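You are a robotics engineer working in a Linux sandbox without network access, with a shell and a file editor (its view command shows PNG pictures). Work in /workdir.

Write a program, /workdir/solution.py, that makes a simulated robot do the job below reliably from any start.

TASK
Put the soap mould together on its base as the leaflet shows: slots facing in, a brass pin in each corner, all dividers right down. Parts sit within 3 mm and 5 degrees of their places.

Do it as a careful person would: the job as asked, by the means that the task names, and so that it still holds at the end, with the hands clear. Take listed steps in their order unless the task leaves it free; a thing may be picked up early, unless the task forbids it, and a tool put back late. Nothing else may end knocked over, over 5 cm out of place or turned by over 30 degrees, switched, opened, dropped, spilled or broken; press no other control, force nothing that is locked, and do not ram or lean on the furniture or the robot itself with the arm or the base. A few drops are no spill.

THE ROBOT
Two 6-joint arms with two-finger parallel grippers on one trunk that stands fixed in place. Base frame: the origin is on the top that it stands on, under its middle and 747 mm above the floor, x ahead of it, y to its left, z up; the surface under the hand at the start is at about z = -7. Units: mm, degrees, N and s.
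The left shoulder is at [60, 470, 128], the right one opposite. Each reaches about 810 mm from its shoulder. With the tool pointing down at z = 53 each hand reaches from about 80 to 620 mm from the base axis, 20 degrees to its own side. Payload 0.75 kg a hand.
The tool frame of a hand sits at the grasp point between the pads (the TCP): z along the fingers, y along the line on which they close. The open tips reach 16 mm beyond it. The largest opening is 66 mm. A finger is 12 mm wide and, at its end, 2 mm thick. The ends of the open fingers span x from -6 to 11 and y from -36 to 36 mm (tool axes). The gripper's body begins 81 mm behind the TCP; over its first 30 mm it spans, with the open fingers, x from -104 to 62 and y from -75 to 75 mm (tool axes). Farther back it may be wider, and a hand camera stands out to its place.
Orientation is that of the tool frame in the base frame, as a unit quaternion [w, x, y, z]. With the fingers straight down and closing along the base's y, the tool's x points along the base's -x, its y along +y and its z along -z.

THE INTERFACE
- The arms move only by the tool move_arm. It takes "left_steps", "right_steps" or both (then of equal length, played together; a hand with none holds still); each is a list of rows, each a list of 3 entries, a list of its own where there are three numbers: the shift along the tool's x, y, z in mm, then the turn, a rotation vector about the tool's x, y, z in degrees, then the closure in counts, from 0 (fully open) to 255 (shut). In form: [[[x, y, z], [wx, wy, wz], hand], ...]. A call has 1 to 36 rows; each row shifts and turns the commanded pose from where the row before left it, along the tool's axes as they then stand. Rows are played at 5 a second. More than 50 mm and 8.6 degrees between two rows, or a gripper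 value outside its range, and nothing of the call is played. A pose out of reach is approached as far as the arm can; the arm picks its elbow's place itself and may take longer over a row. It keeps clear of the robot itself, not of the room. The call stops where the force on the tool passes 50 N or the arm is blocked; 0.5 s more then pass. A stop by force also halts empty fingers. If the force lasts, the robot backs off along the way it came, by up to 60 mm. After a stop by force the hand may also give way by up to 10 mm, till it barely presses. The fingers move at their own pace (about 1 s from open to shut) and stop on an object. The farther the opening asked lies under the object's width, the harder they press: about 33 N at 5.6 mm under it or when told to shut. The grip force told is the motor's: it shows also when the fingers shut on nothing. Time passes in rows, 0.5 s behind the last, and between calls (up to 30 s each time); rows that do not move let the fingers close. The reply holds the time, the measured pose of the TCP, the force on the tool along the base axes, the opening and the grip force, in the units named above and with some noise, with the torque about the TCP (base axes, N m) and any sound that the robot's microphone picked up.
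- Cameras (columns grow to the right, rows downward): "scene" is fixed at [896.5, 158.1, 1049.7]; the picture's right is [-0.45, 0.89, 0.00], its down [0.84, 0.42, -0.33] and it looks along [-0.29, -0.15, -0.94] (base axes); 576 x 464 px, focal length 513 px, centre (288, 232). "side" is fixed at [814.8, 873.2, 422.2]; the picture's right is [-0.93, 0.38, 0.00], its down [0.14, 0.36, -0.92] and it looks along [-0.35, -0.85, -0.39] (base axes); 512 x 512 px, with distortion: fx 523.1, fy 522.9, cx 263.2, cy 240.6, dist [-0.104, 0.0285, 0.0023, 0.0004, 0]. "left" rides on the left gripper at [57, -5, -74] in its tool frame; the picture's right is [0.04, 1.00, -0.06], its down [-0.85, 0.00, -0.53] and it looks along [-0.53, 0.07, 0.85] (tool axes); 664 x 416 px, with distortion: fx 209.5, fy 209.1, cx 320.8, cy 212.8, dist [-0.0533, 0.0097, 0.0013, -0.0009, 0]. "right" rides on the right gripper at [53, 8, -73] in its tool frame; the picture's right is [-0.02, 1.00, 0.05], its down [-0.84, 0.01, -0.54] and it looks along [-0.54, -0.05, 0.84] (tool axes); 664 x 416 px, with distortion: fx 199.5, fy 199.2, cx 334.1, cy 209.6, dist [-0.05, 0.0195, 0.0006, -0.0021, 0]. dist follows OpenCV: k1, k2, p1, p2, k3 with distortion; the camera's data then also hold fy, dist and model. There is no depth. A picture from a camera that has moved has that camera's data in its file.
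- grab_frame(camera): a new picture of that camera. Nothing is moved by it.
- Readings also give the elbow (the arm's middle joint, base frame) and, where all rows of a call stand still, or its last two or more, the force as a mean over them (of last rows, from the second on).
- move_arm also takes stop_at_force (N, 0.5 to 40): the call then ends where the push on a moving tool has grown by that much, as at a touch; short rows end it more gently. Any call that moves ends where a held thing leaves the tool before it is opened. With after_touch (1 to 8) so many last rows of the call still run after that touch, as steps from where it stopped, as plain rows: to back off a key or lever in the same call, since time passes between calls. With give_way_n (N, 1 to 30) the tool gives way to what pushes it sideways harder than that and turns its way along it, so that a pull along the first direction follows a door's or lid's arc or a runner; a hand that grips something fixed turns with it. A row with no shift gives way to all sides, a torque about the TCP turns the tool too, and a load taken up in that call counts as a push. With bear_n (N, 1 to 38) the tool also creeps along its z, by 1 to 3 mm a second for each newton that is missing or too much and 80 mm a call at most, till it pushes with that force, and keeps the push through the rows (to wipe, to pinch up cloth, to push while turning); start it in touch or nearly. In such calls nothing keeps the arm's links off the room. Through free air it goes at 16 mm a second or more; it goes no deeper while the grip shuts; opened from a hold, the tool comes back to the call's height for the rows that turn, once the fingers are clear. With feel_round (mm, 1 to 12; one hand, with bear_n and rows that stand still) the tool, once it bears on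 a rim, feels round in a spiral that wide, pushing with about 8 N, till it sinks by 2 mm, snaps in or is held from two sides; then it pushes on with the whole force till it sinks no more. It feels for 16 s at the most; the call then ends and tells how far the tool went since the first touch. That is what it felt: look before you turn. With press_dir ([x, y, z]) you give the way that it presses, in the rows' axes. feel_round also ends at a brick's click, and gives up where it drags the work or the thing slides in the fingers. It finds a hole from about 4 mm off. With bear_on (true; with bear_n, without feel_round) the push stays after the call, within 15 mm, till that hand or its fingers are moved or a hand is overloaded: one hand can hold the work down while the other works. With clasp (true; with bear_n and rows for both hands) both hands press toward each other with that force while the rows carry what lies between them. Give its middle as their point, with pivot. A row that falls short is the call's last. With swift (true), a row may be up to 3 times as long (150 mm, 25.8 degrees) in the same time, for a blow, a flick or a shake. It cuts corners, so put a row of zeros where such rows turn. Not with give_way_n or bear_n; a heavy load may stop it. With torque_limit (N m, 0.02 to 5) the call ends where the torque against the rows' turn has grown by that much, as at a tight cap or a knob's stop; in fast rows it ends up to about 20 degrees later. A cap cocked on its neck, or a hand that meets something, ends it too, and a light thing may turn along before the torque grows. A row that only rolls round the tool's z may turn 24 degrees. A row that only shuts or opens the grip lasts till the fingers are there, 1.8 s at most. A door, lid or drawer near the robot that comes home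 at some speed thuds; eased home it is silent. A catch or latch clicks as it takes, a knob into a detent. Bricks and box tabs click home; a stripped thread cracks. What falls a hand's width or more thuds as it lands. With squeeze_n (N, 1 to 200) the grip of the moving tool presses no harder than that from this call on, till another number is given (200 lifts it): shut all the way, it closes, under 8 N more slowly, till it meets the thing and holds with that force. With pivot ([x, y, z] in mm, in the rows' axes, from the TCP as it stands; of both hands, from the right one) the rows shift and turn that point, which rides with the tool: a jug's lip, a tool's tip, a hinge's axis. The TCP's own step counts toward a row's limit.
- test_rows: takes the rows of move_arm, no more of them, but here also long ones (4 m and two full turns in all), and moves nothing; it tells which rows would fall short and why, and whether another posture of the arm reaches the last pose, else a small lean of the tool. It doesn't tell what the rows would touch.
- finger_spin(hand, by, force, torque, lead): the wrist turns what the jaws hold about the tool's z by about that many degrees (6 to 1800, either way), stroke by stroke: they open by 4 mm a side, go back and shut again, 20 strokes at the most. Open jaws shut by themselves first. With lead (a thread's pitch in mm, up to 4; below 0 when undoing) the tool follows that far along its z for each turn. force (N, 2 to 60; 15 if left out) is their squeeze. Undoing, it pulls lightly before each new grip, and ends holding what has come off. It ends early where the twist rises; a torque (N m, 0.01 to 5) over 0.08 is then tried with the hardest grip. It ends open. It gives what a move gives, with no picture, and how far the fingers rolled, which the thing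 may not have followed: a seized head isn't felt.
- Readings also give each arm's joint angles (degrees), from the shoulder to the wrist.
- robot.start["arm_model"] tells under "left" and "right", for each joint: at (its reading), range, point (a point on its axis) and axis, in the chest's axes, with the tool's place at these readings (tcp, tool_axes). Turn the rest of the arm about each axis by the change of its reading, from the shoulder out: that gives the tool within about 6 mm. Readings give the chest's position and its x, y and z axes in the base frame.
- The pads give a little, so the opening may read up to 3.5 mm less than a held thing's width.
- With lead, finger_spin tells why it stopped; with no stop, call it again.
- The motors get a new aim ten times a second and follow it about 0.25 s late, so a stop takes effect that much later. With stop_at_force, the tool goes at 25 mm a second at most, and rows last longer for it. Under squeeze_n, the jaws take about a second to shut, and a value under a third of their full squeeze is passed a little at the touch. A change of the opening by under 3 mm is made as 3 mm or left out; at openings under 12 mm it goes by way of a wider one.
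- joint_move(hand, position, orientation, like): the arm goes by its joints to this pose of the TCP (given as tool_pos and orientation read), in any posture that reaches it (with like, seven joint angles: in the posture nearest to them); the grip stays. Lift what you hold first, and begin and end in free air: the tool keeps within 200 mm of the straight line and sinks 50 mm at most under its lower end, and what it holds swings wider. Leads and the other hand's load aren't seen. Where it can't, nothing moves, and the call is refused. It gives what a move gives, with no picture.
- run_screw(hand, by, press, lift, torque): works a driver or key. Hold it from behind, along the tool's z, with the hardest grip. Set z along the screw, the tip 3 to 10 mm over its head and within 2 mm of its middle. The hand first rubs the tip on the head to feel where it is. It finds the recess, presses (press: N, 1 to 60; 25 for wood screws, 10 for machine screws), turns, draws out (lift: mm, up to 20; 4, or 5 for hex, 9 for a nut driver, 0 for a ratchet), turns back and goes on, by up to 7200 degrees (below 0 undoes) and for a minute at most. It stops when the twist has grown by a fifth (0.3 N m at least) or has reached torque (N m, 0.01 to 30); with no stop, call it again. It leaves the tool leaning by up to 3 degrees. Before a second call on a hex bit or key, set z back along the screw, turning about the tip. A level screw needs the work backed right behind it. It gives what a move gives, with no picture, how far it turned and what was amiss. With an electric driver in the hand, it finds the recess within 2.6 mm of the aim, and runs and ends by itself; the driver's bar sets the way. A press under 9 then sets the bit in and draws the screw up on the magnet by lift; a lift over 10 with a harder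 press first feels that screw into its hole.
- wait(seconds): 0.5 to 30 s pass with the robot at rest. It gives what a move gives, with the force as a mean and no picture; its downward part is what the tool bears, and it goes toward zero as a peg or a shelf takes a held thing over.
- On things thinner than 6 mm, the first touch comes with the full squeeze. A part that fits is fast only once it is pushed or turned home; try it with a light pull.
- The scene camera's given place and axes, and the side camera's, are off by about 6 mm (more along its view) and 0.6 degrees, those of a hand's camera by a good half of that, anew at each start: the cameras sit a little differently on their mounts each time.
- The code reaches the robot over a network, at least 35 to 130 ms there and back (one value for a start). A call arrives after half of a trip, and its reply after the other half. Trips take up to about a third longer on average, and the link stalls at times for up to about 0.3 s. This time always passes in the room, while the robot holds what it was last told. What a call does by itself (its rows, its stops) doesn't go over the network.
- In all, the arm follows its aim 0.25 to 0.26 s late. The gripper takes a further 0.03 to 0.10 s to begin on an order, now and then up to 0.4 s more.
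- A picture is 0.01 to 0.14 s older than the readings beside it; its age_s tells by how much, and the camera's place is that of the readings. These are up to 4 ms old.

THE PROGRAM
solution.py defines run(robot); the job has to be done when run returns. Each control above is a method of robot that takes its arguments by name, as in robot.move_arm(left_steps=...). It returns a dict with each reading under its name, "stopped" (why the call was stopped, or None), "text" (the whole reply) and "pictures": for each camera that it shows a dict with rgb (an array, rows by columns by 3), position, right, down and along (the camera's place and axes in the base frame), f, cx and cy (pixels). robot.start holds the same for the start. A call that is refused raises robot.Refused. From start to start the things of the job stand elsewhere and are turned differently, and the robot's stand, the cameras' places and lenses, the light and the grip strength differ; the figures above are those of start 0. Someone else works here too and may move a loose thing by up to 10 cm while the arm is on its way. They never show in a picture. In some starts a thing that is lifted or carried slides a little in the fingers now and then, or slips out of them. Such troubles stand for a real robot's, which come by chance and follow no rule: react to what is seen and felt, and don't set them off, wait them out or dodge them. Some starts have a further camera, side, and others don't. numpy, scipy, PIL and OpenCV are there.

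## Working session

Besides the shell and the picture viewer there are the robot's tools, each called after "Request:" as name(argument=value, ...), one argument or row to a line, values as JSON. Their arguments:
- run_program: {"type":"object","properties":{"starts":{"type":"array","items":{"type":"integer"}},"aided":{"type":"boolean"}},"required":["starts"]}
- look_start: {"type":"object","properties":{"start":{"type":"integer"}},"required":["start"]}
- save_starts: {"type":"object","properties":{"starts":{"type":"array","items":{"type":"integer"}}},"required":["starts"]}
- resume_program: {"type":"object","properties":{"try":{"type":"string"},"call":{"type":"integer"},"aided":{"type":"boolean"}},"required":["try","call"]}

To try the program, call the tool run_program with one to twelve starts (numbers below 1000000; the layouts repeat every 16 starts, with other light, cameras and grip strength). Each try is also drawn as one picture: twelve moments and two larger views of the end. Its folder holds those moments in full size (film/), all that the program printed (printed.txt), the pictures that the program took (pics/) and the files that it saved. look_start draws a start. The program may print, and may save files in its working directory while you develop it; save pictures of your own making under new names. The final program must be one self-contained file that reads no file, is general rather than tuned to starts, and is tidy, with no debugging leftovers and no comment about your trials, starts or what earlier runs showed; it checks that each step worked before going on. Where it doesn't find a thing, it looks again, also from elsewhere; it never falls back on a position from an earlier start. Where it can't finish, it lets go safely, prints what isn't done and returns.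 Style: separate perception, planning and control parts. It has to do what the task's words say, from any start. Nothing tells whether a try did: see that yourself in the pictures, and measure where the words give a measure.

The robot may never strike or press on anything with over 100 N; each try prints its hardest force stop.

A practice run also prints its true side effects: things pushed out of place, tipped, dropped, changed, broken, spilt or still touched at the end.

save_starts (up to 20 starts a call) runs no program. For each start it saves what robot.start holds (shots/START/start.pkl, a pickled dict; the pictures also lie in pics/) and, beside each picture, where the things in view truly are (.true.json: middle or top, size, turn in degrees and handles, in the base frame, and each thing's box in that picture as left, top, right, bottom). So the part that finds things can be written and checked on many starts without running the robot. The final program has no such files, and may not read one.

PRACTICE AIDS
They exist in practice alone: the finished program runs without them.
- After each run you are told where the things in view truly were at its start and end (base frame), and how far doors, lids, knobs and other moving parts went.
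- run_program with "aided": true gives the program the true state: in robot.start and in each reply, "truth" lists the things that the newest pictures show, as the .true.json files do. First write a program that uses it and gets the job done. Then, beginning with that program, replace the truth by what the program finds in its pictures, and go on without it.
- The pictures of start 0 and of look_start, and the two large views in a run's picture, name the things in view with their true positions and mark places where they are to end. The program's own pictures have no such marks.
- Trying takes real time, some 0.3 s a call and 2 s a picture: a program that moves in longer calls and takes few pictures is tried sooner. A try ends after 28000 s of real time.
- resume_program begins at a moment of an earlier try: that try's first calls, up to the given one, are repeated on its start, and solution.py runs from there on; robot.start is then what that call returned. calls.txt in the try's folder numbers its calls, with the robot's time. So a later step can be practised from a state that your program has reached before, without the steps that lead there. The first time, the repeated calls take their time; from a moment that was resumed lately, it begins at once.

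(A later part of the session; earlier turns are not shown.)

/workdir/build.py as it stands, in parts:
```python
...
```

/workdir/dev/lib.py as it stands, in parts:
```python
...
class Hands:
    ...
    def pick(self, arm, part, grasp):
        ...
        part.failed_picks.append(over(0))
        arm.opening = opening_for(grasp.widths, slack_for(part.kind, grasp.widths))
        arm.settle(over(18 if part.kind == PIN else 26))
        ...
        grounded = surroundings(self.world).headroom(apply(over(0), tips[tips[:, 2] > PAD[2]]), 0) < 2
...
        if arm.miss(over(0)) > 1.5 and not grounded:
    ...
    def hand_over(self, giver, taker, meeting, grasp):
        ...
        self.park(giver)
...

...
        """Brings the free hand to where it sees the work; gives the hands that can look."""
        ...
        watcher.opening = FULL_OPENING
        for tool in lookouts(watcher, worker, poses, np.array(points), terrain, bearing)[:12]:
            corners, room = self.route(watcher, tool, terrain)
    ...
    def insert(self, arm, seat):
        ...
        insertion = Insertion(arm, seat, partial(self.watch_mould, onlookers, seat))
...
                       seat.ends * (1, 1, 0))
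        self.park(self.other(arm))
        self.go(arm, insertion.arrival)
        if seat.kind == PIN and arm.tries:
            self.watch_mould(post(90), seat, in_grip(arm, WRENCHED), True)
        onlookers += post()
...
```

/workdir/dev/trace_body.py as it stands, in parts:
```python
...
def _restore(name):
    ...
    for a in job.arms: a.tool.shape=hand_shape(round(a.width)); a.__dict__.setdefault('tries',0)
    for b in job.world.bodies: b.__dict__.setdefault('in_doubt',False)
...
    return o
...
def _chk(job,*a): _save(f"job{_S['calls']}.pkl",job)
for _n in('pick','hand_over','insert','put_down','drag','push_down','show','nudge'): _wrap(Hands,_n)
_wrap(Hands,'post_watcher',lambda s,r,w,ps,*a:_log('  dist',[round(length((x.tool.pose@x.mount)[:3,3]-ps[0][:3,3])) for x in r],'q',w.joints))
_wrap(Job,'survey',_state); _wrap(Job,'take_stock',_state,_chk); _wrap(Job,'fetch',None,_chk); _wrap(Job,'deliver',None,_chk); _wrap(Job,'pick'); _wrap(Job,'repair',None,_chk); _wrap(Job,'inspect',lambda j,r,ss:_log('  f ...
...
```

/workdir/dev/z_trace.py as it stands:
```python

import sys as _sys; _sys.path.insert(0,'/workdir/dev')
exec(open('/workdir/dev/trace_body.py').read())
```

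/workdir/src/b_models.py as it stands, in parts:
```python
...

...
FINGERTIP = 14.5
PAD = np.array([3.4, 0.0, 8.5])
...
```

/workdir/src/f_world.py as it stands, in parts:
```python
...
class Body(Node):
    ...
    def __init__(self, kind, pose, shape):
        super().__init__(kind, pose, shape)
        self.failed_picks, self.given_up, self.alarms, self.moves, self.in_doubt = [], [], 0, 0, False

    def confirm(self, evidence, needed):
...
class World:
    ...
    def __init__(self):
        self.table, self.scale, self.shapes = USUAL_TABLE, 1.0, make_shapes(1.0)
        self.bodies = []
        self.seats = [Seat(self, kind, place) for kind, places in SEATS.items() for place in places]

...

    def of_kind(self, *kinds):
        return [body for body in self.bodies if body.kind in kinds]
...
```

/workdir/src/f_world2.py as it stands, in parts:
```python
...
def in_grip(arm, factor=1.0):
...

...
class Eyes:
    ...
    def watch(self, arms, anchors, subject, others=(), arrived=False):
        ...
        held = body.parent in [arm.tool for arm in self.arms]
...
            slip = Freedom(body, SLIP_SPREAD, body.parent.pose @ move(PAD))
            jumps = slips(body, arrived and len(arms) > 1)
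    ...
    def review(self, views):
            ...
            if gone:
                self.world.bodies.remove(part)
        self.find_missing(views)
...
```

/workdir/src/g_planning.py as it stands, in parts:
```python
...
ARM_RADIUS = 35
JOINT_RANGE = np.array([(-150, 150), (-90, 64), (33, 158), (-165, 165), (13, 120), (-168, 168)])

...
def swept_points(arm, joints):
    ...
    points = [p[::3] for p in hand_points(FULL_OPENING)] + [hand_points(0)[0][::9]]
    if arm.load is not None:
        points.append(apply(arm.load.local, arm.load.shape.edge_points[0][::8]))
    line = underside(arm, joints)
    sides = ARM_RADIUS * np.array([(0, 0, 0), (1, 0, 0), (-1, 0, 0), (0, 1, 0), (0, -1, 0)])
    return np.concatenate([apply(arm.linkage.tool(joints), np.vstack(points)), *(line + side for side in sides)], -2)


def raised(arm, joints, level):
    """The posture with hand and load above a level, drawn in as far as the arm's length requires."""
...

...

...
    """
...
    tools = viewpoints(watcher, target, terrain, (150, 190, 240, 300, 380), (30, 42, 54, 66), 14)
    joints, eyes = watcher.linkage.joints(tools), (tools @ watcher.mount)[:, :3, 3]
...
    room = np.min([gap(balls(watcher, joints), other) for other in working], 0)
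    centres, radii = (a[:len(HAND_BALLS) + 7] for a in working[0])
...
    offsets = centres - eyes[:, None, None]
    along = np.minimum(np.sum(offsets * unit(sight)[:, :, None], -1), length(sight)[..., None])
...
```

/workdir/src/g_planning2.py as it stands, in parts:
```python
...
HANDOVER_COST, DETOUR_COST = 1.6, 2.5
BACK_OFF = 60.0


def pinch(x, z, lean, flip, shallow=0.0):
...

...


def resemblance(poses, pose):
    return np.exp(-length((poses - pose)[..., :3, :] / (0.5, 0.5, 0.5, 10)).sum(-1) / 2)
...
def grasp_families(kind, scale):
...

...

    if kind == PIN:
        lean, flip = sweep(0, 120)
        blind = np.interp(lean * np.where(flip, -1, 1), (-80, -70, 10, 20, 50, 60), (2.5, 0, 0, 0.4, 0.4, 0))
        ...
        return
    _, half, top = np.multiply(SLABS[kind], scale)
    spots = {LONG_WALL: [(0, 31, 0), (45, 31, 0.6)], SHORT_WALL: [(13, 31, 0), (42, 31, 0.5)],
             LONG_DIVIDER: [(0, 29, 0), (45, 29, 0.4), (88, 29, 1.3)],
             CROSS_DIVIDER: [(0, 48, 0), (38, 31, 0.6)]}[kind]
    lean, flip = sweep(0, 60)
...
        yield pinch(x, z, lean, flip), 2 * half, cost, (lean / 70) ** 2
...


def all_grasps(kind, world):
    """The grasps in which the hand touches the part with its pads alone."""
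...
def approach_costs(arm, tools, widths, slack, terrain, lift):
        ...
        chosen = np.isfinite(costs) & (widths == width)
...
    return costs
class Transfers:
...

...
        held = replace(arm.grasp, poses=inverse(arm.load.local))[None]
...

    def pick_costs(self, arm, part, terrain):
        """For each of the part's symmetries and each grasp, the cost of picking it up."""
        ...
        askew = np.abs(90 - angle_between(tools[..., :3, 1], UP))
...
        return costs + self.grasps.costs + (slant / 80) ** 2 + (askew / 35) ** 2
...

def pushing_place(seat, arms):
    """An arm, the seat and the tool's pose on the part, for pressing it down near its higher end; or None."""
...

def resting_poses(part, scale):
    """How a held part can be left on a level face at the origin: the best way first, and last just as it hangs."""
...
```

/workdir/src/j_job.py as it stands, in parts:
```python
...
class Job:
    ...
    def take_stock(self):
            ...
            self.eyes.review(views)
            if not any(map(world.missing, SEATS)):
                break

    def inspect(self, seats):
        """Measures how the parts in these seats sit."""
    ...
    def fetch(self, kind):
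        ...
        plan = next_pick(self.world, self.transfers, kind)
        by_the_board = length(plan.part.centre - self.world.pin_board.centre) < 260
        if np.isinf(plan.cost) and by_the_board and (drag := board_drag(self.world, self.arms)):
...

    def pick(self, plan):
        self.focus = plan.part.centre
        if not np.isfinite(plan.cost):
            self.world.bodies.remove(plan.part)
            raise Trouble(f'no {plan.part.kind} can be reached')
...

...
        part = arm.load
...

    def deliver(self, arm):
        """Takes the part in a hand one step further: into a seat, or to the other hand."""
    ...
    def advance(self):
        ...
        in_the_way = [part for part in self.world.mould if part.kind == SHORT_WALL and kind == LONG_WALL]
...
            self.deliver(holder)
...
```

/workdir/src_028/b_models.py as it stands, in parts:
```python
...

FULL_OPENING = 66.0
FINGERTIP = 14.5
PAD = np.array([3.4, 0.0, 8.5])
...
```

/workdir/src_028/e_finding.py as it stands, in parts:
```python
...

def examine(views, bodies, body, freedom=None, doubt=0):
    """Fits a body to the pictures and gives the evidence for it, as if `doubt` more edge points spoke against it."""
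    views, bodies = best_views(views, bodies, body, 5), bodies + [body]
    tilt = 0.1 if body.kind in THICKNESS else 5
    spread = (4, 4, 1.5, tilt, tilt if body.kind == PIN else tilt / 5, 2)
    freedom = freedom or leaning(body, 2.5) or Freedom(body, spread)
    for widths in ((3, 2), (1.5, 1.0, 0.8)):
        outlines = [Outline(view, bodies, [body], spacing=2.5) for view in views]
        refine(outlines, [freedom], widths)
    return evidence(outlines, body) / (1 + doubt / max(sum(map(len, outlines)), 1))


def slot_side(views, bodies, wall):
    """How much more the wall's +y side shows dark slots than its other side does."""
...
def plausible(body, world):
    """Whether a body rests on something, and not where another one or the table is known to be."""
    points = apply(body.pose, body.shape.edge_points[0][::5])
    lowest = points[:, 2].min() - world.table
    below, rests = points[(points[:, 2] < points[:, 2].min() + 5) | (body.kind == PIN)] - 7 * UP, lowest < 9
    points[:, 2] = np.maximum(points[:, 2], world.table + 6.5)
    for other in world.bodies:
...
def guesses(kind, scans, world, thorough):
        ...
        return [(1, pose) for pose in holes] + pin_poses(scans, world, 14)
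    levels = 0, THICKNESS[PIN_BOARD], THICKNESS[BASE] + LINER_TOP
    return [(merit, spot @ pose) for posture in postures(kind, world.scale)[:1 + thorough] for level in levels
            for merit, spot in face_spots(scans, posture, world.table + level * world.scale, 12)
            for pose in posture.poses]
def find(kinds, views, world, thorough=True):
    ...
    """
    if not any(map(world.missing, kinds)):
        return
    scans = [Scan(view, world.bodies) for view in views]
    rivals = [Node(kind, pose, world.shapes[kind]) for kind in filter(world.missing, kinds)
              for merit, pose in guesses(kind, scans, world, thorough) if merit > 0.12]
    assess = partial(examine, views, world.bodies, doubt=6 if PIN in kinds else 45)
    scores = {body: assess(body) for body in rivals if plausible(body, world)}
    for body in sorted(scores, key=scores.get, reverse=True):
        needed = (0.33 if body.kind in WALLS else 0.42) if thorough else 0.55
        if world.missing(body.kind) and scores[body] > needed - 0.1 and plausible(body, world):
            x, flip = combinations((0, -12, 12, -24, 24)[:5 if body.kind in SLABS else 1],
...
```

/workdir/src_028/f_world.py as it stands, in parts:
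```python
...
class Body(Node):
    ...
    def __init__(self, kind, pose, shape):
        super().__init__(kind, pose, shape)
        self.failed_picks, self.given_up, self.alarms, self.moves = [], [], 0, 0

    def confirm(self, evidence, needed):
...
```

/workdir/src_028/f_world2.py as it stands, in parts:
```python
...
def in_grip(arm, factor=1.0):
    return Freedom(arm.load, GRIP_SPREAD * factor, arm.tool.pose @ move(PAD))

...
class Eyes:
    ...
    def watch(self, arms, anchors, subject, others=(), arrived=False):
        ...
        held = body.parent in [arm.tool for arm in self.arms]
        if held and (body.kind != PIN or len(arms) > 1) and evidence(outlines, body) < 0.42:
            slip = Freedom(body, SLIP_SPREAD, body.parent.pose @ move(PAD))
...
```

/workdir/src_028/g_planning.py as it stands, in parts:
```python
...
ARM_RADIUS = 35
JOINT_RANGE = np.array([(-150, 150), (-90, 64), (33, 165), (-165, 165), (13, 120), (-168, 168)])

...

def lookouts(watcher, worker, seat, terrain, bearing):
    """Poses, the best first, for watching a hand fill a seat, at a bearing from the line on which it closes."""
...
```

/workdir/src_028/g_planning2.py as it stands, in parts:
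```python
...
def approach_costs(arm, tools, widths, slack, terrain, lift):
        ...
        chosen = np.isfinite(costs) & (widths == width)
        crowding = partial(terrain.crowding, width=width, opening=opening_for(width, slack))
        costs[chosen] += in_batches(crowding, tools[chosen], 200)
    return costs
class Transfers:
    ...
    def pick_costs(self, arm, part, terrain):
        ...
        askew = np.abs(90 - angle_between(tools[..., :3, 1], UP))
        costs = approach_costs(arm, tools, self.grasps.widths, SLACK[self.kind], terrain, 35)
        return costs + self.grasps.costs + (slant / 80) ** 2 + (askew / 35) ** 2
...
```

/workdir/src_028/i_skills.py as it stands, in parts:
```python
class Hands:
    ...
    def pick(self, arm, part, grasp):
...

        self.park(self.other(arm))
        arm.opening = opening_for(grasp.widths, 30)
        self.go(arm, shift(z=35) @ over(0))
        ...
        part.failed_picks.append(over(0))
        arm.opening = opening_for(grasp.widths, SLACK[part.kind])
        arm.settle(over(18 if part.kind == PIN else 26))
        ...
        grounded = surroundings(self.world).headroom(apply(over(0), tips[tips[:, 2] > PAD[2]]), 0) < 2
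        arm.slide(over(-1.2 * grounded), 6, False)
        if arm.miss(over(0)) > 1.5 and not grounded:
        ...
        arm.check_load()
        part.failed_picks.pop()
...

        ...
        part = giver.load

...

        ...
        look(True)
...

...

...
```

View /workdir/v/a.png

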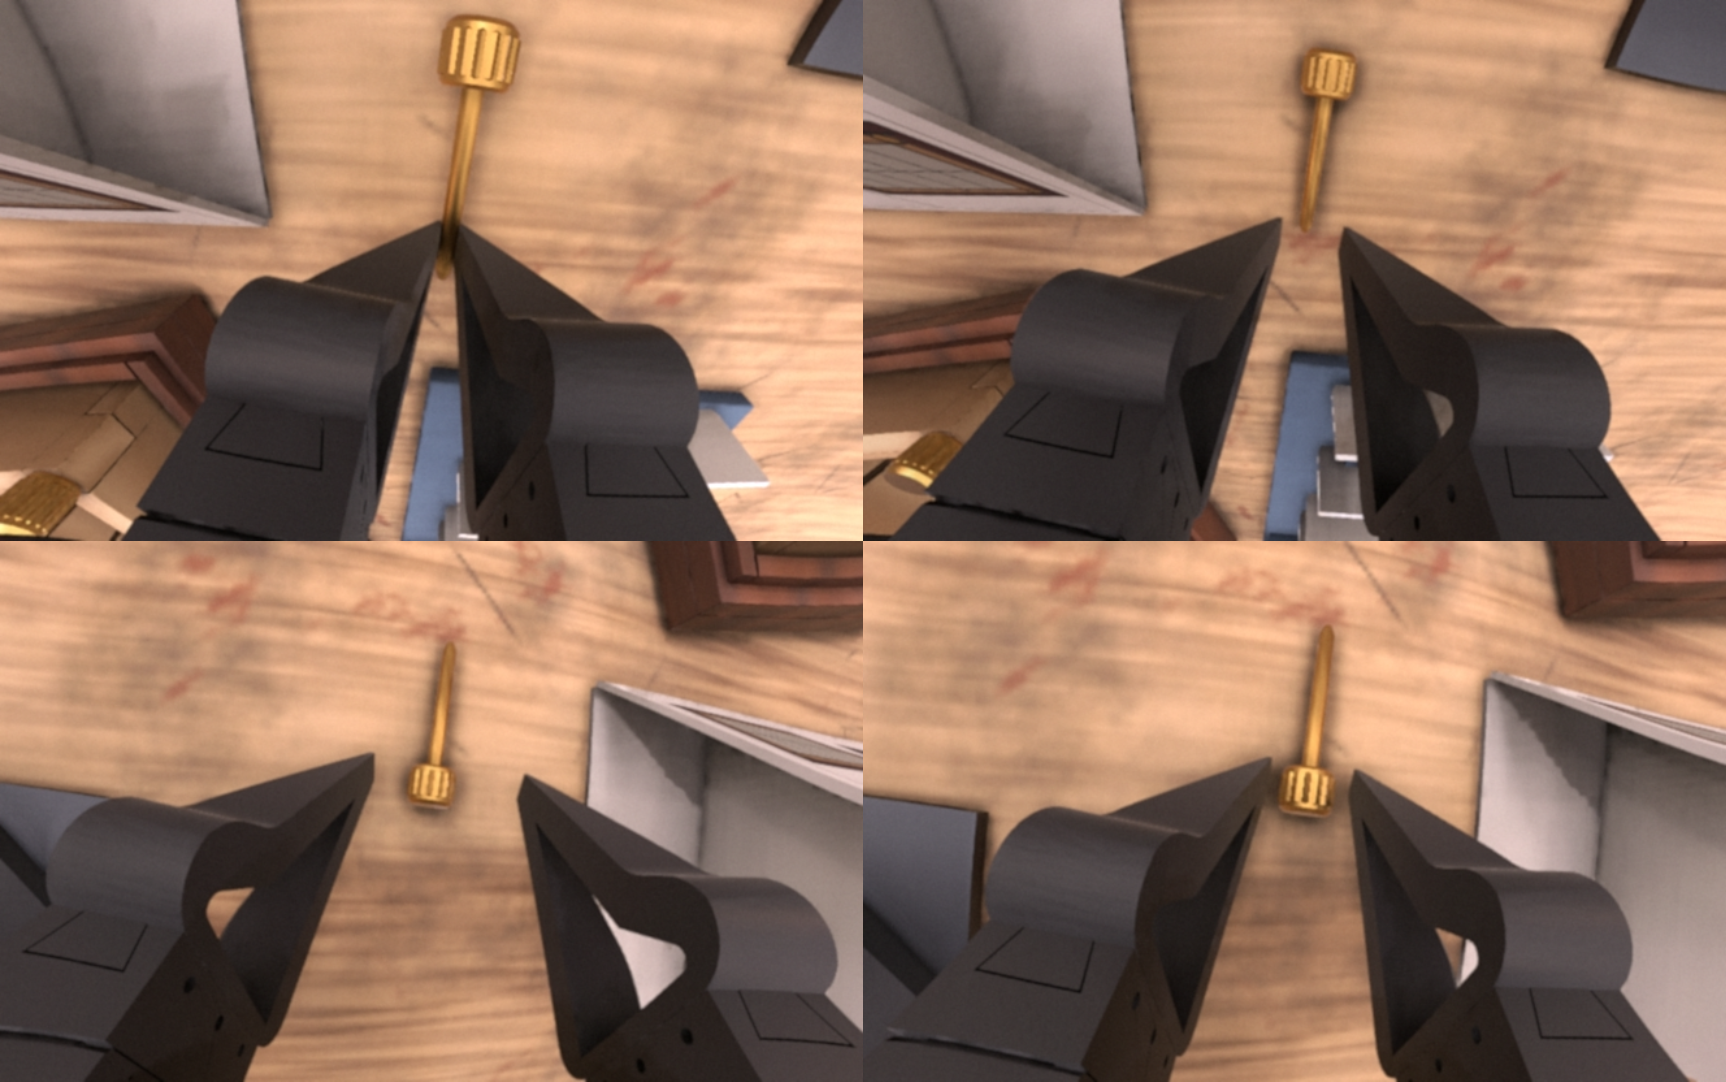

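```bash
cd /workdir; cp -r src src_028; cat ed.py; cat > /tmp/e1.py <<'E'
import sys; sys.path.insert(0,'/workdir')
from ed import *
P='src/g_planning2.py'
sub(P,'''BACK_OFF = 60.0
SLACK = dict.fromkeys(SLABS, 14.0) | {PIN: 8.0}
''','''BACK_OFF = 60.0
''',
'''def resemblance(''','''def slack_for(kind, width):
    """How much wider than a grasp the fingers come down."""
    return 8.0 if kind == PIN or width > EDGEWISE else 14.0


def resemblance(''',
'''        crowding = partial(terrain.crowding, width=width, opening=opening_for(width, slack))
        costs[chosen] += in_batches(crowding, tools[chosen], 200)''',
'''        opening = opening_for(width, np.broadcast_to(slack, widths.shape)[widths == width][0])
        costs[chosen] += in_batches(partial(terrain.crowding, width=width, opening=opening), tools[chosen], 200)''',
'''        costs = approach_costs(arm, tools, self.grasps.widths, SLACK[self.kind], terrain, 35)''',
'''        slack = [slack_for(self.kind, width) for width in self.grasps.widths]
        costs = approach_costs(arm, tools, self.grasps.widths, slack, terrain, 35)''',
'''    def pick_costs(self''','''    def showing_place(self, arm):
        """The tool pose in which a hand turns the side of what it holds toward the other arm; or None."""
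        held = replace(arm.grasp, poses=inverse(arm.load.local))[None]
        tools, watcher = self.meetings @ held.poses, self.arms[1 - self.arms.index(arm)]
        toward = unit((watcher.linkage.shoulder - tools[:, :3, 3]) * (1, 1, 0))
        costs = self.offer_costs(arm, held)[:, 0] - 3 * np.abs(np.sum(tools[:, :3, 1] * toward, 1))
        return tools[costs.argmin()] if np.isfinite(costs.min()) else None

    def pick_costs(self''')
span(P,'''    _, half, top = np.multiply(SLABS[kind], scale)
''','''def all_grasps''','''    _, half, top = np.multiply(SLABS[kind], scale)
    spots = {LONG_WALL: [(0, 31, 0), (45, 31, 0.6)], SHORT_WALL: [(13, 31, 0), (42, 31, 0.5)],
             LONG_DIVIDER: [(0, 29, 0), (45, 29, 0.4), (88, 29, 1.3)],
             CROSS_DIVIDER: [(0, 48, 0), (38, 31, 0.6)]}[kind]
    lean, flip = sweep(0, 60)
    for x, z, cost in mirrored(spots):
        yield pinch(x, z, lean, flip), 2 * half, cost, (lean / 70) ** 2
    spots = [(28, 0, 0.3), (43, 0, 0.6), (60, 0, 1.2)] if kind == CROSS_DIVIDER else spots
    ways = [(90, 0), (-90, 0)] if kind in WALLS else [(90, 5), (90, 1), (75, 0), (105, 0)]
    for (x, _, cost), (roll, shallow) in itertools.product(mirrored(spots), ways):
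        edgewise = pinch(x, 0, *sweep(0, 66 if kind in WALLS else 44, 22), shallow)
        yield shift(z=top / 2) @ turn('x', roll) @ edgewise, top, 1 + cost + shallow / 8 + (roll % 90 > 0) / 2, np.inf


''')
sub(P,'''    if kind == PIN:
        lean, flip = sweep(0, 120)''','''    def mirrored(places):
        return sorted({(k * x * scale, z * scale, cost) for x, z, cost in places for k in (1, -1)})

    if kind == PIN:
        lean, flip = sweep(0, 120)''')
sub('src/b_models.py','''FULL_OPENING = 66.0
''','''FULL_OPENING, EDGEWISE = 66.0, 30.0
''')
P='src/g_planning.py'
sub(P,'(33, 165), (-165, 165)','(33, 158), (-165, 165)')
span(P,'def lookouts(','    offsets = centres - eyes','''def lookouts(watcher, worker, poses, points, terrain, bearing):
    """Poses, the best first, for watching points of a held part while it goes through these poses.

    The bearing is counted from the line on which the holding hand closes.
    """
    part, points = worker.load, apply(poses[0], points)
    target = points.mean(0) + 12 * UP
    tools = viewpoints(watcher, target, terrain, (150, 190, 240, 300, 380), (30, 42, 54, 66), 14)
    joints, eyes = watcher.linkage.joints(tools), (tools @ watcher.mount)[:, :3, 3]
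    working = [loaded_balls(worker, worker.linkage.joints(pose @ inverse(part.local))) for pose in poses]
    room = np.min([gap(balls(watcher, joints), other) for other in working], 0)
    centres, radii = (a[:len(HAND_BALLS) + 7] for a in working[0])
    sight = points - eyes[:, None]
''')
P='src/i_skills.py'
sub(P,'opening_for(grasp.widths, SLACK[part.kind])','opening_for(grasp.widths, slack_for(part.kind, grasp.widths))',
'arm.slide(over(-1.2 * grounded), 6, False)','arm.slide(over(-(1.2 if part.kind == PIN else 3) * grounded), 6, False)',
'''        part.failed_picks.pop()
        self.eyes.watch([arm], [part], in_grip(arm))
''','''        part.failed_picks.pop()
        self.check_grip(arm)

    def check_grip(self, arm):
        """Looks at a part that has just been taken. A hand sees it edge on, so a big turn is in doubt."""
        part, before = arm.load, arm.load.local
        self.eyes.watch([arm], [part], in_grip(arm))
        part.in_doubt = length(to_twist(inverse(before) @ part.local)[3:]) > 8

    def show(self, arm, tool):
        """Lets the other hand see from the side how a part lies in the fingers."""
        part = arm.load
        self.park(self.other(arm))
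        self.go(arm, tool)
        onlookers = self.post_watcher(arm, [part.pose], [part.shape.low, part.shape.high])
        self.eyes.watch(onlookers, self.world.mould, in_grip(arm, 1.5), arrived=True)
''',
'''        self.eyes.watch([taker], [part], in_grip(taker))
''','''        self.check_grip(taker)
''',
'def post_watcher(self, worker, seat, bearing=0):','def post_watcher(self, worker, poses, points, bearing=0):',
'lookouts(watcher, worker, seat, terrain, bearing)','lookouts(watcher, worker, poses, np.array(points), terrain, bearing)',
'''        self.park(self.other(arm))
        self.go(arm, insertion.arrival)''','''        post = partial(self.post_watcher, arm, seat.pose @ shift(z=np.array([1, 0, 1]) * ENTRY[seat.kind] + (0, 0, 35)),
                       seat.ends * (1, 1, 0))
        self.park(self.other(arm))
        self.go(arm, insertion.arrival)''',
'self.post_watcher(arm, seat, 90)','post(90)','self.post_watcher(arm, seat)','post()')
sub('src/f_world.py','''self.alarms, self.moves = [], [], 0, 0
''','''self.alarms, self.moves, self.in_doubt = [], [], 0, 0, False
''')
sub('src/f_world2.py','''    return Freedom(arm.load, GRIP_SPREAD * factor, arm.tool.pose @ move(PAD))''',
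'''    """The freedom of a held part. A divider that is held by its edges may also tip between the fingers."""
    tipping = 8 * np.eye(6)[3] * (arm.load.kind in DIVIDERS and arm.grasp.widths > EDGEWISE)
    return Freedom(arm.load, GRIP_SPREAD * factor + tipping, arm.tool.pose @ move(PAD))''',
'and evidence(outlines, body) < 0.42:','and evidence(outlines, body) < 0.42 + 0.25 * body.in_doubt:')
P='src/j_job.py'
sub(P,'''            if arm.load is not None:
                self.focus = arm.load.centre
                if not arm.holds(arm.grasp.widths):
                    self.world.bodies.remove(arm.load)
                    arm.let_go()
            arm.rise(40)''','''            if arm.load is not None:
                self.focus, arm.load.in_doubt = arm.load.centre, True
                if not arm.holds(arm.grasp.widths):
                    self.world.bodies.remove(arm.load)
                    arm.let_go()
            elif not arm.opening:
                arm.let_go()
            arm.rise(40)''',
'''        if holder and holder.load.kind == kind:''','''        if holder and holder.load.in_doubt:
            self.make_sure(holder)
        elif holder and holder.load.kind == kind:''',
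'''    def deliver(self, arm):''','''    def make_sure(self, arm):
        part = arm.load
        if (tool := self.transfers[part.kind].showing_place(arm)) is not None:
            self.hands.show(arm, tool)
        part.in_doubt = False

    def deliver(self, arm):''')
sub('dev/trace_body.py',"'drag','push_down'): _wrap","'drag','push_down','show','nudge'): _wrap",
"lambda s,r,w,seat,*a:_log('  dist',[round(length((x.tool.pose@x.mount)[:3,3]-seat.pose[:3,3]))","lambda s,r,w,ps,*a:_log('  dist',[round(length((x.tool.pose@x.mount)[:3,3]-ps[0][:3,3]))",
"b.__dict__.setdefault('given_up',[])","b.__dict__.setdefault('in_doubt',False)\n    job.world.__dict__.setdefault('letdowns',[])")
sub('dev/snap.py',"b.__dict__.setdefault('given_up',[])","b.__dict__.setdefault('in_doubt',False)\n    job.world.__dict__.setdefault('letdowns',[])")
E
python /tmp/e1.py && python build.py dev/z_trace.py && grep -n 'SLACK' src/*.py; grep -n 'class Freedom' -A32 src/c_vision.py; grep -n '^def search' -A22 src/c_vision.py;  grep -n '^def refine' -A32 src/c_vision.py
```

```text
def sub(p,*pairs):
    s=open(p).read()
    for a,b in zip(pairs[::2],pairs[1::2]):
        assert s.count(a)==1,(p,a,s.count(a)); s=s.replace(a,b)
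    open(p,'w').write(s)
def span(p,a,b,new):
    """replace from the start of a up to (not including) b; b=None: to the end"""
    s=open(p).read(); assert s.count(a)==1,(p,a,s.count(a)); i=s.index(a); j=len(s) if b is None else s.index(b,i+1)
    open(p,'w').write(s[:i]+new+s[j:])
65:class Freedom:
66-    """How far a node may be from where it is believed to be: six spreads, in a frame of choice."""
67-
68-    def __init__(self, node, spread, axes=None):
69-        self.node, self.spread = node, np.array(spread, float)
70-        axes = frame(node.pose[:3, :3], node.centre) if axes is None else axes
71-        self.offset = inverse(node.pose) @ axes
72-        self.restart(node.local)
73-
74-    def restart(self, local):
75-        self.start = local
76-        self.set(np.zeros(6))
77-
78-    def set(self, twist):
79-        self.twist = twist
80-        self.node.local = self.start @ self.offset @ from_twist(twist) @ inverse(self.offset)
81-
82-    def motion(self, points):
83-        """How the points move with each of the six freedoms."""
84-        axes = self.node.pose @ self.offset
85-        directions = axes[:3, :3].T
86-        swing = np.cross(directions[None], (points - axes[:3, 3])[:, None]) * np.pi / 180
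87-        return np.concatenate([np.broadcast_to(directions, swing.shape), swing], 1)
88-
89-
90-def camera_pose(picture):
91-    axes = np.array([picture['right'], picture['down'], picture['along']], float).T
92-    return frame(Rotation.from_matrix(axes).as_matrix(), picture['position'])
93-
94-
95-class View:
96-    """A picture, its lens and the node of its camera."""
97-
300:def search(outlines, freedom, reach=24, tries=1500):
301-    """Coarse search, within `reach` pixels, for the pose of one node that suits the pictures best."""
302-    rng = np.random.default_rng(0)
303-    cell, half = max(1.0, reach / 16), min(16, int(reach))
304-    size = 2 * half + 1
305-    grid = np.mgrid[-half:half + 1, -half:half + 1].reshape(2, -1).T[:, ::-1] * cell
306-    patches, flows = [], []
307-    for outline in outlines:
308-        pixels, normals = outline.update()
309-        flow = outline.flow(freedom)
310-        mine = rng.permutation(np.flatnonzero(flow.any((1, 2))))[:360 // len(outlines)]
311-        if len(mine):
312-            spots, probe = pixels[mine, None] + grid, normals[mine, None] * (0.5 + cell * 0.7)
313-            step = lookup(outline.view.tone, spots + probe) - lookup(outline.view.tone, spots - probe)
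314-            step *= outline.channels[mine, None]
315-            patches.append(likeness(step, outline.step[mine, None]).reshape(-1, size, size))
316-            flows.append(flow[mine] / cell)
317-    if not patches:
318-        return
319-    patches, flow = np.concatenate(patches), np.concatenate(flows).astype(np.float32)
320-    patches[:, [0, -1]] = patches[:, :, [0, -1]] = 0
321-    first = np.arange(len(flow)) * size * size
322-    trials = rng.normal(size=(tries, 6)) * freedom.spread
336:def refine(outlines, freedoms, widths=(2.5, 1.8, 1.2, 0.9, 0.7)):
337-    """Robust least squares on the edges; gives the covariance that remains."""
338-    spread = np.concatenate([f.spread for f in freedoms])
339-    information = np.diag(spread ** -2)
340-    for width in widths:
341-        twist = np.concatenate([f.twist for f in freedoms])
342-        rows = []
343-        for outline in filter(len, outlines):
344-            offsets, merit, normals = outline.candidates(np.ceil(2.5 * width))
345-            slopes = np.hstack([np.einsum('nkc,nc->nk', outline.flow(f), normals) for f in freedoms])
346-            contrast = np.clip(np.linalg.norm(outline.step, axis=1) / 0.8, 0.2, 1)
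347-            rows.append((offsets, merit, slopes, contrast))
348-        if not rows:
349-            break
350-        offsets, merit, slopes, contrast = (np.concatenate(a) for a in zip(*rows))
351-        change = np.zeros(len(spread))
352-        for _ in range(4):
353-            vote = merit * np.exp(-0.5 * ((offsets - (slopes @ change)[:, None]) / width) ** 2)
354-            pick = np.arange(len(vote)), vote.argmax(1)
355-            weight = contrast * vote[pick] / (vote[pick] + 0.15) / (1 + width ** 2)
356-            information = (slopes.T * weight) @ slopes + np.diag(spread ** -2)
357-            change = np.linalg.solve(information, slopes.T @ (weight * offsets[pick]) - twist / spread ** 2)
358-        for freedom, value in zip(freedoms, (twist + change).reshape(-1, 6)):
359-            freedom.set(value)
360-    return np.linalg.inv(information)
361-
```

```bash
cd /workdir; cat > /tmp/e2.py <<'E'
import sys; sys.path.insert(0,'/workdir')
from ed import *
sub('src/f_world2.py','''        if held and (body.kind != PIN or len(arms) > 1) and evidence(outlines, body) < 0.42 + 0.25 * body.in_doubt:
''','''        convincing = 0.42 + 0.25 * body.in_doubt if len(arms) > 1 else 0.42 * (body.kind != PIN)
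        if held and evidence(outlines, body) < convincing:
''')
P='src/e_finding.py'
span(P,'def examine(','def slot_side','''def examine(views, bodies, body, freedom=None, doubt=0):
    """Fits a body to the pictures and gives the evidence for it, as if `doubt` more edge points spoke against it."""
    views, bodies = best_views(views, bodies, body, 5), bodies + [body]
    tilt, fallen = 0.1 if body.kind in THICKNESS else 5, body.kind in SLABS and body.pose[2, 2] < 0.9
    spread = (5, 5, 5, 14, 4, 4) if fallen else (4, 4, 1.5, tilt, tilt if body.kind == PIN else tilt / 5, 2)
    freedom = freedom or leaning(body, 2.5) or Freedom(body, spread)
    for widths in ((5, 4), (3, 2), (1.5, 1.0, 0.8))[not fallen:]:
        outlines = [Outline(view, bodies, [body], spacing=2.5) for view in views]
        refine(outlines, [freedom], widths)
    return evidence(outlines, body) / (1 + doubt / max(sum(map(len, outlines)), 1))


''')
sub(P,'''    levels = 0, THICKNESS[PIN_BOARD], THICKNESS[BASE] + LINER_TOP
    return [(merit, spot @ pose) for posture in postures(kind, world.scale)[:1 + thorough] for level in levels
''','''    upright, flat = postures(kind, world.scale)
    floors, tops = (0, THICKNESS[PIN_BOARD], THICKNESS[BASE] + LINER_TOP), (25, THICKNESS[BASE] + WALL_TOP)
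    rests = [(upright, level) for level in floors] + [(flat, level) for level in floors + tops if thorough]
    return [(merit, spot @ pose) for posture, level in rests
''',
'''        needed = (0.33 if body.kind in WALLS else 0.42) if thorough else 0.55
''','''        needed = ((0.33 if body.kind in WALLS else 0.42) if thorough else 0.55) + world.mistrust(body)
''')
sub('src/f_world.py','''        self.bodies = []
''','''        self.bodies, self.letdowns = [], []
''','''    def of_kind(self''','''    def forget(self, body):
        self.bodies.remove(body)
        self.letdowns.append(body)

    def mistrust(self, body):
        """The extra evidence needed for a part in a place where one was lately given up."""
        return 0.08 * sum(old.kind == body.kind and length(old.centre - body.centre) < 8 for old in self.letdowns)

    def of_kind(self''')
sub('src/f_world2.py','self.world.bodies.remove(part)','self.world.forget(part)')
sub('src/j_job.py','self.world.bodies.remove(plan.part)','self.world.forget(plan.part)',
'''            if not any(map(world.missing, SEATS)):
                break
''','''            if not any(map(world.missing, SEATS)):
                return
        world.letdowns.clear()
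''')
E
python /tmp/e2.py && python build.py dev/z_trace.py; cd dev; export OMP_NUM_THREADS=1 OPENBLAS_NUM_THREADS=1; cat > t_fd.py <<'E'
# python t_fd.py RUN:N ... : find_missing on saved views; prints what is added
from t_fall import *
import time
for a in sys.argv[1:]:
    r,n=a.split(':'); run='/workdir/runs/'+r
    job=restore(f'{run}/before{n}.pkl'); views=load_views(f'{run}/views{n}.pkl'); w=job.world; old=list(w.bodies); t=time.time()
    miss=[k for k in SEATS if w.missing(k)]
    job.eyes.find_missing(views)
    print(a,miss,'->',[(b.kind,b.centre.round().tolist(),round(angle_between(b.pose[:3,2],UP)),round(examine(views,[x for x in w.bodies if x is not b],b,doubt=45),2)) for b in w.bodies if b not in old],'%.0fs'%(time.time()-t))
E
ls ../runs/028_start91/views* ../runs/028_start66/views* | tr '\n' ' '; echo; python t_fd.py 028_start91:779 028_start91:689 028_start69:698 028_start66:722 & python t_fd.py 028_start69:120 028_start69:248 028_start91:794; wait
```

```text
../runs/028_start66/views111.pkl ../runs/028_start66/views46.pkl ../runs/028_start66/views646.pkl ../runs/028_start66/views671.pkl ../runs/028_start66/views698.pkl ../runs/028_start66/views722.pkl ../runs/028_start66/views866.pkl ../runs/028_start66/views877.pkl ../runs/028_start66/views887.pkl ../runs/028_start66/views898.pkl ../runs/028_start91/views50.pkl ../runs/028_start91/views64.pkl ../runs/028_start91/views689.pkl ../runs/028_start91/views779.pkl ../runs/028_start91/views785.pkl ../runs/028_start91/views794.pkl ../runs/028_start91/views804.pkl ../runs/028_start91/views815.pkl ../runs/028_start91/views825.pkl 
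028_start69:120 ['long wall'] -> [('long wall', [469.0, -313.0, 24.0], 90, np.float64(0.68))] 16s
028_start69:248 ['short wall'] -> [('short wall', [432.0, -162.0, 31.0], 0, np.float64(0.7))] 5s
028_start91:794 ['cross divider'] -> [('cross divider', [249.0, -184.0, 10.0], 79, np.float64(0.41))] 26s
028_start91:779 ['cross divider'] -> [('cross divider', [294.0, 43.0, 16.0], 63, np.float64(0.3))] 13s
028_start91:689 ['cross divider'] -> [('cross divider', [527.0, 235.0, 28.0], 63, np.float64(0.66))] 16s
028_start69:698 ['cross divider'] -> [('cross divider', [511.0, 311.0, 26.0], 61, np.float64(0.58))] 15s
028_start66:722 ['cross divider'] -> [('cross divider', [351.0, 58.0, 2.0], 91, np.float64(0.89))] 19s
```

```bash
cd /workdir/dev; export OMP_NUM_THREADS=1 OPENBLAS_NUM_THREADS=1; cat > t_gs.py <<'E'
from t_fall import *
r,n=sys.argv[1].split(':'); run='/workdir/runs/'+r
job=restore(f'{run}/before{n}.pkl'); views=load_views(f'{run}/views{n}.pkl'); w=job.world
kind=[k for k in SEATS if w.missing(k)][0]
scans=[Scan(v,w.bodies) for v in views]; out=[]
for m,p in guesses(kind,scans,w,True):
    if m>0.12:
        b=Node(kind,p,w.shapes[kind]); c=b.centre; t=angle_between(p[:3,2],UP); p0=plausible(b,w); s=examine(views,w.bodies,b,doubt=45)
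        out.append((s,f'm{m:.2f} {c} {t:.0f} {p0} -> {b.centre} {angle_between(b.pose[:3,2],UP):.0f} {plausible(b,w)} s{s:.2f}'))
print(len(out),w.table); [print(o[1]) for o in sorted(out)[::-1][:14]]
E
python t_gs.py 028_start91:779
```

```text
150 0.09928160808368025
m1.00 [551.9 233.6  25.7] 90 True -> [552.2 231.5  28.8] 89 False s0.61
m0.96 [550.2 231.0  37.7] 90 False -> [552.2 231.5  28.9] 89 False s0.61
m0.76 [555.6 230.6  13.4] 90 True -> [552.2 231.5  28.8] 89 False s0.61
m0.27 [299.2  47.3  13.4] 90 True -> [293.2  46.8  13.5] 70 True s0.43
m0.29 [290.6  41.6   2.0] 90 True -> [290.2  44.3   3.9] 89 True s0.40
m0.42 [310.1  62.1  25.7] 90 True -> [298.4  49.8  15.2] 86 True s0.37
m0.65 [ 272.6 -235.8   76.5] 90 False -> [ 272.0 -231.2   76.3] 101 False s0.35
m0.29 [262.5  86.1   2.0] 90 True -> [260.3  95.2   0.7] 106 False s0.31
m0.25 [270.5  82.6  13.4] 90 True -> [261.8  84.0  11.0] 79 True s0.30
m0.72 [ 253.5 -236.7   37.7] 90 True -> [ 253.5 -236.3   37.0] 99 True s0.30
m0.34 [ 284.2 -230.4   76.5] 90 False -> [ 276.6 -228.4   82.5] 105 False s0.29
m0.96 [533.2 231.4  37.7] 90 False -> [535.1 232.0  28.6] 92 False s0.28
m1.00 [534.8 233.8  25.7] 90 True -> [535.1 232.0  28.4] 92 False s0.28
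m0.76 [538.6 231.1  13.4] 90 True -> [535.2 231.9  28.3] 92 False s0.28
```

```bash
cd /workdir; cat > /tmp/e3.py <<'E'
import sys; sys.path.insert(0,'/workdir')
from ed import *
P='src/e_finding.py'
sub(P,'''    tilt, fallen = 0.1 if body.kind in THICKNESS else 5, body.kind in SLABS and body.pose[2, 2] < 0.9
    spread = (5, 5, 5, 14, 4, 4) if fallen else''','''    tilt = 0.1 if body.kind in THICKNESS else 5
    spread = (5, 5, 5, 14, 4, 4) if fallen(body) else''','[not fallen:]','[not fallen(body):]',
'''def examine(''','''def fallen(body):
    return body.kind in SLABS and body.pose[2, 2] < 0.9


def examine(''',
'''    points = apply(body.pose, body.shape.edge_points[0][::5])
    lowest = points[:, 2].min() - world.table
    below, rests = points[(points[:, 2] < points[:, 2].min() + 5) | (body.kind == PIN)] - 7 * UP, lowest < 9
''','''    edges = body.shape.edge_points[0][::5]
    points = apply(body.pose, np.vstack([edges * (1, 1, k) for k in (1, 0.8, 0.6, 0.4, 0.2)[:1 + 4 * fallen(body)]]))
    lowest = points[:, 2].min() - world.table
    below = points[(points[:, 2] < points[:, 2].min() + 5) | (body.kind == PIN or fallen(body))] - 7 * UP
    rests = lowest < 9
''',
'''    if not any(map(world.missing, kinds)):
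        return
''','''    def assess(body):
        score = examine(views, world.bodies, body, doubt=6 if body.kind == PIN else 45)
        if fallen(body):
            flat = postures(body.kind, world.scale)[1]
            spots = body.pose @ inverse(flat.poses[:1] @ turn('z', [0, 180]))
            score *= min(1, 0.6 + 0.8 * face_merit(scans, flat, spots)[spots[:, 2, 2].argmax()])
        return score

    if not any(map(world.missing, kinds)):
        return
''','''    assess = partial(examine, views, world.bodies, doubt=6 if PIN in kinds else 45)
''','')
E
python /tmp/e3.py && python build.py dev/z_trace.py; cd dev; export OMP_NUM_THREADS=1 OPENBLAS_NUM_THREADS=1; python t_fd.py 028_start91:779 028_start91:689 028_start69:698 028_start66:722 & python t_fd.py 028_start69:120 028_start91:794 028_start66:111 $(ls ../runs/026_start45/views*.pkl ../runs/024*/views*.pkl| sed 's/.*runs\///; s/\/views/:/; s/.pkl//' | head -5); wait
```

```text
028_start91:779 ['cross divider'] -> [('cross divider', [552.0, 232.0, 29.0], 89, np.float64(0.61))] 14s
028_start91:689 ['cross divider'] -> [('cross divider', [527.0, 235.0, 28.0], 63, np.float64(0.66))] 17s
028_start69:698 ['cross divider'] -> [('cross divider', [511.0, 311.0, 26.0], 61, np.float64(0.58))] 16s
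028_start66:722 ['cross divider'] -> [('cross divider', [351.0, 58.0, 2.0], 91, np.float64(0.89))] 20s
028_start69:120 ['long wall'] -> [('long wall', [469.0, -313.0, 24.0], 90, np.float64(0.68))] 17s
028_start91:794 ['cross divider'] -> [('cross divider', [552.0, 231.0, 29.0], 89, np.float64(0.63))] 28s
028_start66:111 ['long wall'] -> [('long wall', [445.0, -439.0, 36.0], 0, np.float64(0.72))] 5s
024_start17:183 ['long wall'] -> [('long wall', [593.0, 7.0, 45.0], 89, np.float64(0.68))] 26s
024_start17:812 [] -> [] 0s
026_start45:140 ['long wall'] -> [('long wall', [445.0, -450.0, 33.0], 0, np.float64(0.67))] 5s
026_start45:433 ['pin'] -> [('pin', [711.0, 189.0, 2.0], 83, np.float64(0.65))] 2s
026_start45:448 ['pin'] -> [('pin', [710.0, 189.0, 3.0], 84, np.float64(0.6))] 2s
```

```bash
cd /workdir; cat > /tmp/e4.py <<'E'
import sys; sys.path.insert(0,'/workdir')
from ed import *
P='src/g_planning2.py'
span(P,'def pushing_place(','def resting_poses','''def touches_on(point):
    """Tool poses that set the shut fingertips down on a point, and the cost of leaning so."""
    lean, bearing, roll = combinations((0, 12, 24, 36, 48), np.arange(0, 360, 20), (90, 270))
    return (move(point) @ turn('z', bearing) @ turn('y', lean) @ turn('z', roll - bearing) @ POINTING_DOWN
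            @ shift(-PAD[0], 0, -FINGERTIP)), lean / 30


def pushing_place(seat, arms):
    """An arm, the seat and the tool's pose on the part, for pressing it down near its higher end; or None."""
    part, world = seat.occupant, seat.world
    half, _, top = SLABS.get(seat.kind, (0, 0, PIN_TOP))
    touches, leans = touches_on(np.multiply((np.sign(part.pose[2, 0]) * min(half, 45), 0, top), world.scale))
    terrain = surroundings(world, part)
    costs = [approach_costs(arm, part.pose @ touches, 0 * leans, 0, terrain, 35) + leans for arm in arms]
    a, k = np.unravel_index(np.argmin(costs), np.shape(costs))
    return (arms[a], seat, touches[k]) if np.isfinite(costs[a][k]) else None


def free_pulls(part, world, terrain):
    """The shifts that a lying part can make without running into anything or leaving the stretch worked on."""
    bearing, distance = combinations(heading(part.pose) + np.arange(0, 360, 15), (20, 45, 80, 120, 160))
    pulls = turn('z', bearing)[:, :3, 0] * distance[:, None]
    points = apply(part.pose, part.shape.edge_points[0][::3]) + 3 * UP
    room = terrain.headroom(points + np.linspace(0, 1, 12)[:, None, None] * pulls[:, None, None], 0)
    return pulls[(room.min(1) > np.minimum(room[:, 0] - 1, 0)) & (world.outside(part.centre + pulls) < 30)]


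def nudge_plan(part, world, transfer):
    """An arm, a lying part, a touch on it and the pull that takes it to where it can be picked up; or None."""
    terrain, seats, options = surroundings(world, part), world.free_seats(part.kind), []
    others = [body for body in world.bodies if body is not part]
    touches, leans = touches_on(apply(part.pose, 22 * UP) + part.shape.high[1] * UP)
    pulls = free_pulls(part, world, terrain)
    for pull in pulls[::1 + len(pulls) // 24]:
        picking = transfer.best_pick([Body(part.kind, move(pull) @ part.pose, part.shape)], seats, others).cost
        for arm in transfer.arms:
            costs = sum(approach_costs(arm, move(k * pull) @ touches, 0 * leans, 0, terrain, 35) for k in (0, 0.5, 1))
            k = np.argmin(costs + leans)
            options.append((costs[k] + leans[k] + min(picking, 12) + length(pull) / 120, arm, part, touches[k], pull))
    cost, *best = min(options, key=lambda option: option[0], default=[np.inf])
    return best if np.isfinite(cost) else None


''')
sub('src/i_skills.py','''    def put_down(self''','''    def nudge(self, arm, part, touch, pull):
        """Bears on a lying part with the shut fingers and slides it along."""
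        self.park(self.other(arm))
        arm.opening = 0
        self.go(arm, shift(z=25) @ touch)
        arm.settle(shift(z=6) @ touch, 2)
        part.moves += 1
        arm.haul(move(np.linspace(0 * pull, pull, 2 + int(length(pull) / 18)) - 6 * UP) @ touch)
        part.pose = move((arm.tool.pose - touch)[:3, 3] * (1, 1, 0)) @ part.pose
        arm.rise(50)
        part.confirm(self.eyes.watch([arm], self.world.stands, on_table(part, 6, 6, 2)).subject, 0.5)

    def put_down(self''')
span('src/j_job.py','''        by_the_board = length(''','''    def pick(self, plan)''','''        if np.isfinite(plan.cost) or not self.bring_into_reach(plan.part):
            self.pick(plan)

    def bring_into_reach(self, part):
        """Slides a part that no hand can grip, or the board that it is at; tells whether there was a way to."""
        world, self.focus = self.world, part.centre
        if fallen(part) and part.moves < 4 and (nudge := nudge_plan(part, world, self.transfers[part.kind])):
            self.hands.nudge(*nudge)
        elif length(part.centre - world.pin_board.centre) < 260 and (drag := board_drag(world, self.arms)):
            self.hands.drag(*drag)
        else:
            return False
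        return True

''')
E
python /tmp/e4.py && python build.py dev/z_trace.py; cd dev; export OMP_NUM_THREADS=1 OPENBLAS_NUM_THREADS=1; cat > t_unr.py <<'E'
from t_fall import *
import time,resource
def sh(g): return f'pad{apply(g.poses,PAD)} z{g.poses[:3,2]} w{g.widths:.0f}'
for r,n in (('028_start66',722),('028_start69',698),('028_start91',752),('028_start91',-779)):
    run=f'/workdir/runs/{r}'
    if n>0: job=restore(f'{run}/job{n}.pkl')
    else: job=restore(f'{run}/before{-n}.pkl'); job.eyes.find_missing(load_views(f'{run}/views{-n}.pkl'))
    w=job.world; t=time.time(); T=Transfers(CROSS_DIVIDER,w,job.arms); t1=time.time()
    part=[b for b in w.loose(CROSS_DIVIDER) if b.pose[2,2]<0.9][0]
    p=T.best_pick([part],w.free_seats(CROSS_DIVIDER)); t2=time.time()
    print(r,n,len(T.grasps.poses),'cost %.1f'%p.cost,p.arm.side,sh(p.grasp),'world z',(part.pose@p.turn@p.grasp.poses)[:3,2])
    q=nudge_plan(part,w,T); print('  nudge',q and (q[0].side,q[2][:3,2],q[3]),'times %.1f %.1f %.1f'%(t1-t,t2-t1,time.time()-t2),resource.getrusage(0).ru_maxrss//1024)
E
python t_unr.py
```

```text
028_start66 722 260 cost 5.9 left pad[64.0 -5.0 21.6] z[-0.0  1.0 -0.0] w43 world z [ 0.0 -0.0 -1.0]
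  nudge ('right', array([ 0.2,  0.1, -1.0]), array([ 9.4, 17.7,  0.0])) times 2.3 1.1 13.5 208
028_start69 698 260 cost 6.5 left pad[-27.3  -0.0  19.7] z[ 0.4  0.9 -0.2] w39 world z [ 0.2 -0.4 -0.9]
  nudge ('left', array([ 0.0,  0.0, -1.0]), array([-16.0,  12.0,   0.0])) times 2.1 0.9 17.7 215
028_start91 752 256 cost 4.3 left pad[26.5 -0.0 19.2] z[-0.4  0.9 -0.2] w38 world z [ 0.2  0.4 -0.9]
  nudge ('left', array([ 0.0,  0.0, -1.0]), array([ 1.6, 19.9,  0.0])) times 2.0 0.9 10.7 215
028_start91 -779 256 cost 3.6 left pad[-26.5  -1.0  19.2] z[-0.0  1.0 -0.0] w38 world z [ 0.0  0.0 -1.0]
  nudge ('left', array([ 0.0,  0.0, -1.0]), array([ 0.4, 20.0,  0.0])) times 2.0 0.8 16.8 221
```

```bash
cd /workdir; cat build.py; cat > dev/z_drop.py <<'E'

_SQ=[200]
_g0=Arm.grip
def _grip(self,opening,squeeze=200): _g0(self,opening,_SQ[0] if opening==0 and self.width>35 else 200)
Arm.grip=_grip
def _drop(self,arm,k,rng):
    w=self.world; part=arm.load; terrain=surroundings(w,part)
    if k%3!=1:
        x,yaw,t=combinations((-5+rng.uniform(10,25),rng.uniform(48,66)),(0,180),(14,-14))
        poses=w.pin_board.pose@shift(x*w.scale,rng.uniform(-12,12),2)@turn('z',90+yaw+rng.uniform(-4,4))@turn('x',t)
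    else:
        x,y,yaw,t=combinations(np.arange(260,600,20),np.arange(-450,450,20),np.arange(0,360,30),(14,-14))
        poses=shift(x,y,w.table+2)@turn('z',yaw)@turn('x',t)
        feet=apply(poses,np.array([(a,0,3) for a in range(-70,71,10)],float))
        ok=(terrain.headroom(feet,8)>0)&(terrain.headroom(feet,30)<0)&(w.outside(feet).max(1)<-20); poses=poses[ok]
    c=approach_costs(arm,poses@inverse(part.local),np.full(len(poses),arm.grasp.widths),14,terrain,50)+2*rng.random(len(poses))
    if not np.isfinite(c.min(initial=np.inf)): pose=free_spot(arm,w,self.transfers[part.kind])@shift(z=2)@turn('x',14)
    else: pose=poses[c.argmin()]
    self.focus=pose[:3,3]; self.hands.put_down(arm,pose); raise Trouble('dropped')
def _assemble(self):
    w=self.world; T=self.transfers[CROSS_DIVIDER]; rng=np.random.default_rng(int(abs(w.base.centre[0])*10)); seats=w.free_seats(CROSS_DIVIDER)
    k=-2; unsure=False; nudged=False
    while k<7 and _S['calls']<520:
        try:
            holder=next((a for a in self.arms if a.load),None)
            if unsure: unsure=False; self.recover()
            elif holder and holder.load.in_doubt: self.make_sure(holder)
            elif holder:
                step=T.next_move(holder,seats) if holder.grasp.widths>30 else None
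                if isinstance(step,Handover): self.hands.hand_over(*step); _log('RESULT handed')
                elif k<0: k+=1; self.put_away(holder)
                elif k==6: return
                else: k+=1; nudged=False; _drop(self,holder,k,rng)
            else:
                fl=[p for p in w.loose(CROSS_DIVIDER) if fallen(p)]
                if fl:
                    plan=T.best_pick(fl,seats); _SQ[0]=int(rng.choice([200,12])); _log('RESULT plan',plan.cost,'squeeze',_SQ[0],'tilt',angle_between(plan.part.pose[:3,2],UP),'z',plan.part.centre[2]-w.table)
                    if (not np.isfinite(plan.cost) or (k%3==1 and not nudged and rng.random()<0.6)):
                        nudged=True
                        if self.bring_into_reach(plan.part): continue
                    self.pick(plan); _log('RESULT picked')
                    if rng.random()<0.3: plan.part.in_doubt=True
                else:
                    ps=[p for p in w.on_board if p.kind==CROSS_DIVIDER] or w.loose(CROSS_DIVIDER)
                    p=max(ps,key=lambda p:apply(inverse(w.pin_board.pose),p.centre)[0]); self.pick(T.best_pick([p],[]))
                    if k==-2: p.in_doubt=True
        except Trouble: unsure=True
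Job.assemble=_assemble
E
python build.py dev/z_trace.py dev/z_drop.py && tail -3 solution.py | cut -c1-80
```

```text
import glob,sys
# build.py [extra files]: concatenates src/*.py (+ dev add-ons) into solution.py; lib.py always holds the plain program
plain='\n'.join(open(f).read() for f in sorted(glob.glob('/workdir/src/*.py')))
open('/workdir/dev/lib.py','w').write(plain)
open('/workdir/solution.py','w').write('\n'.join([plain]+[open(f).read() for f in sys.argv[1:]]))
                    if k==-2: p.in_doubt=True
        except Trouble: unsure=True
Job.assemble=_assemble
```

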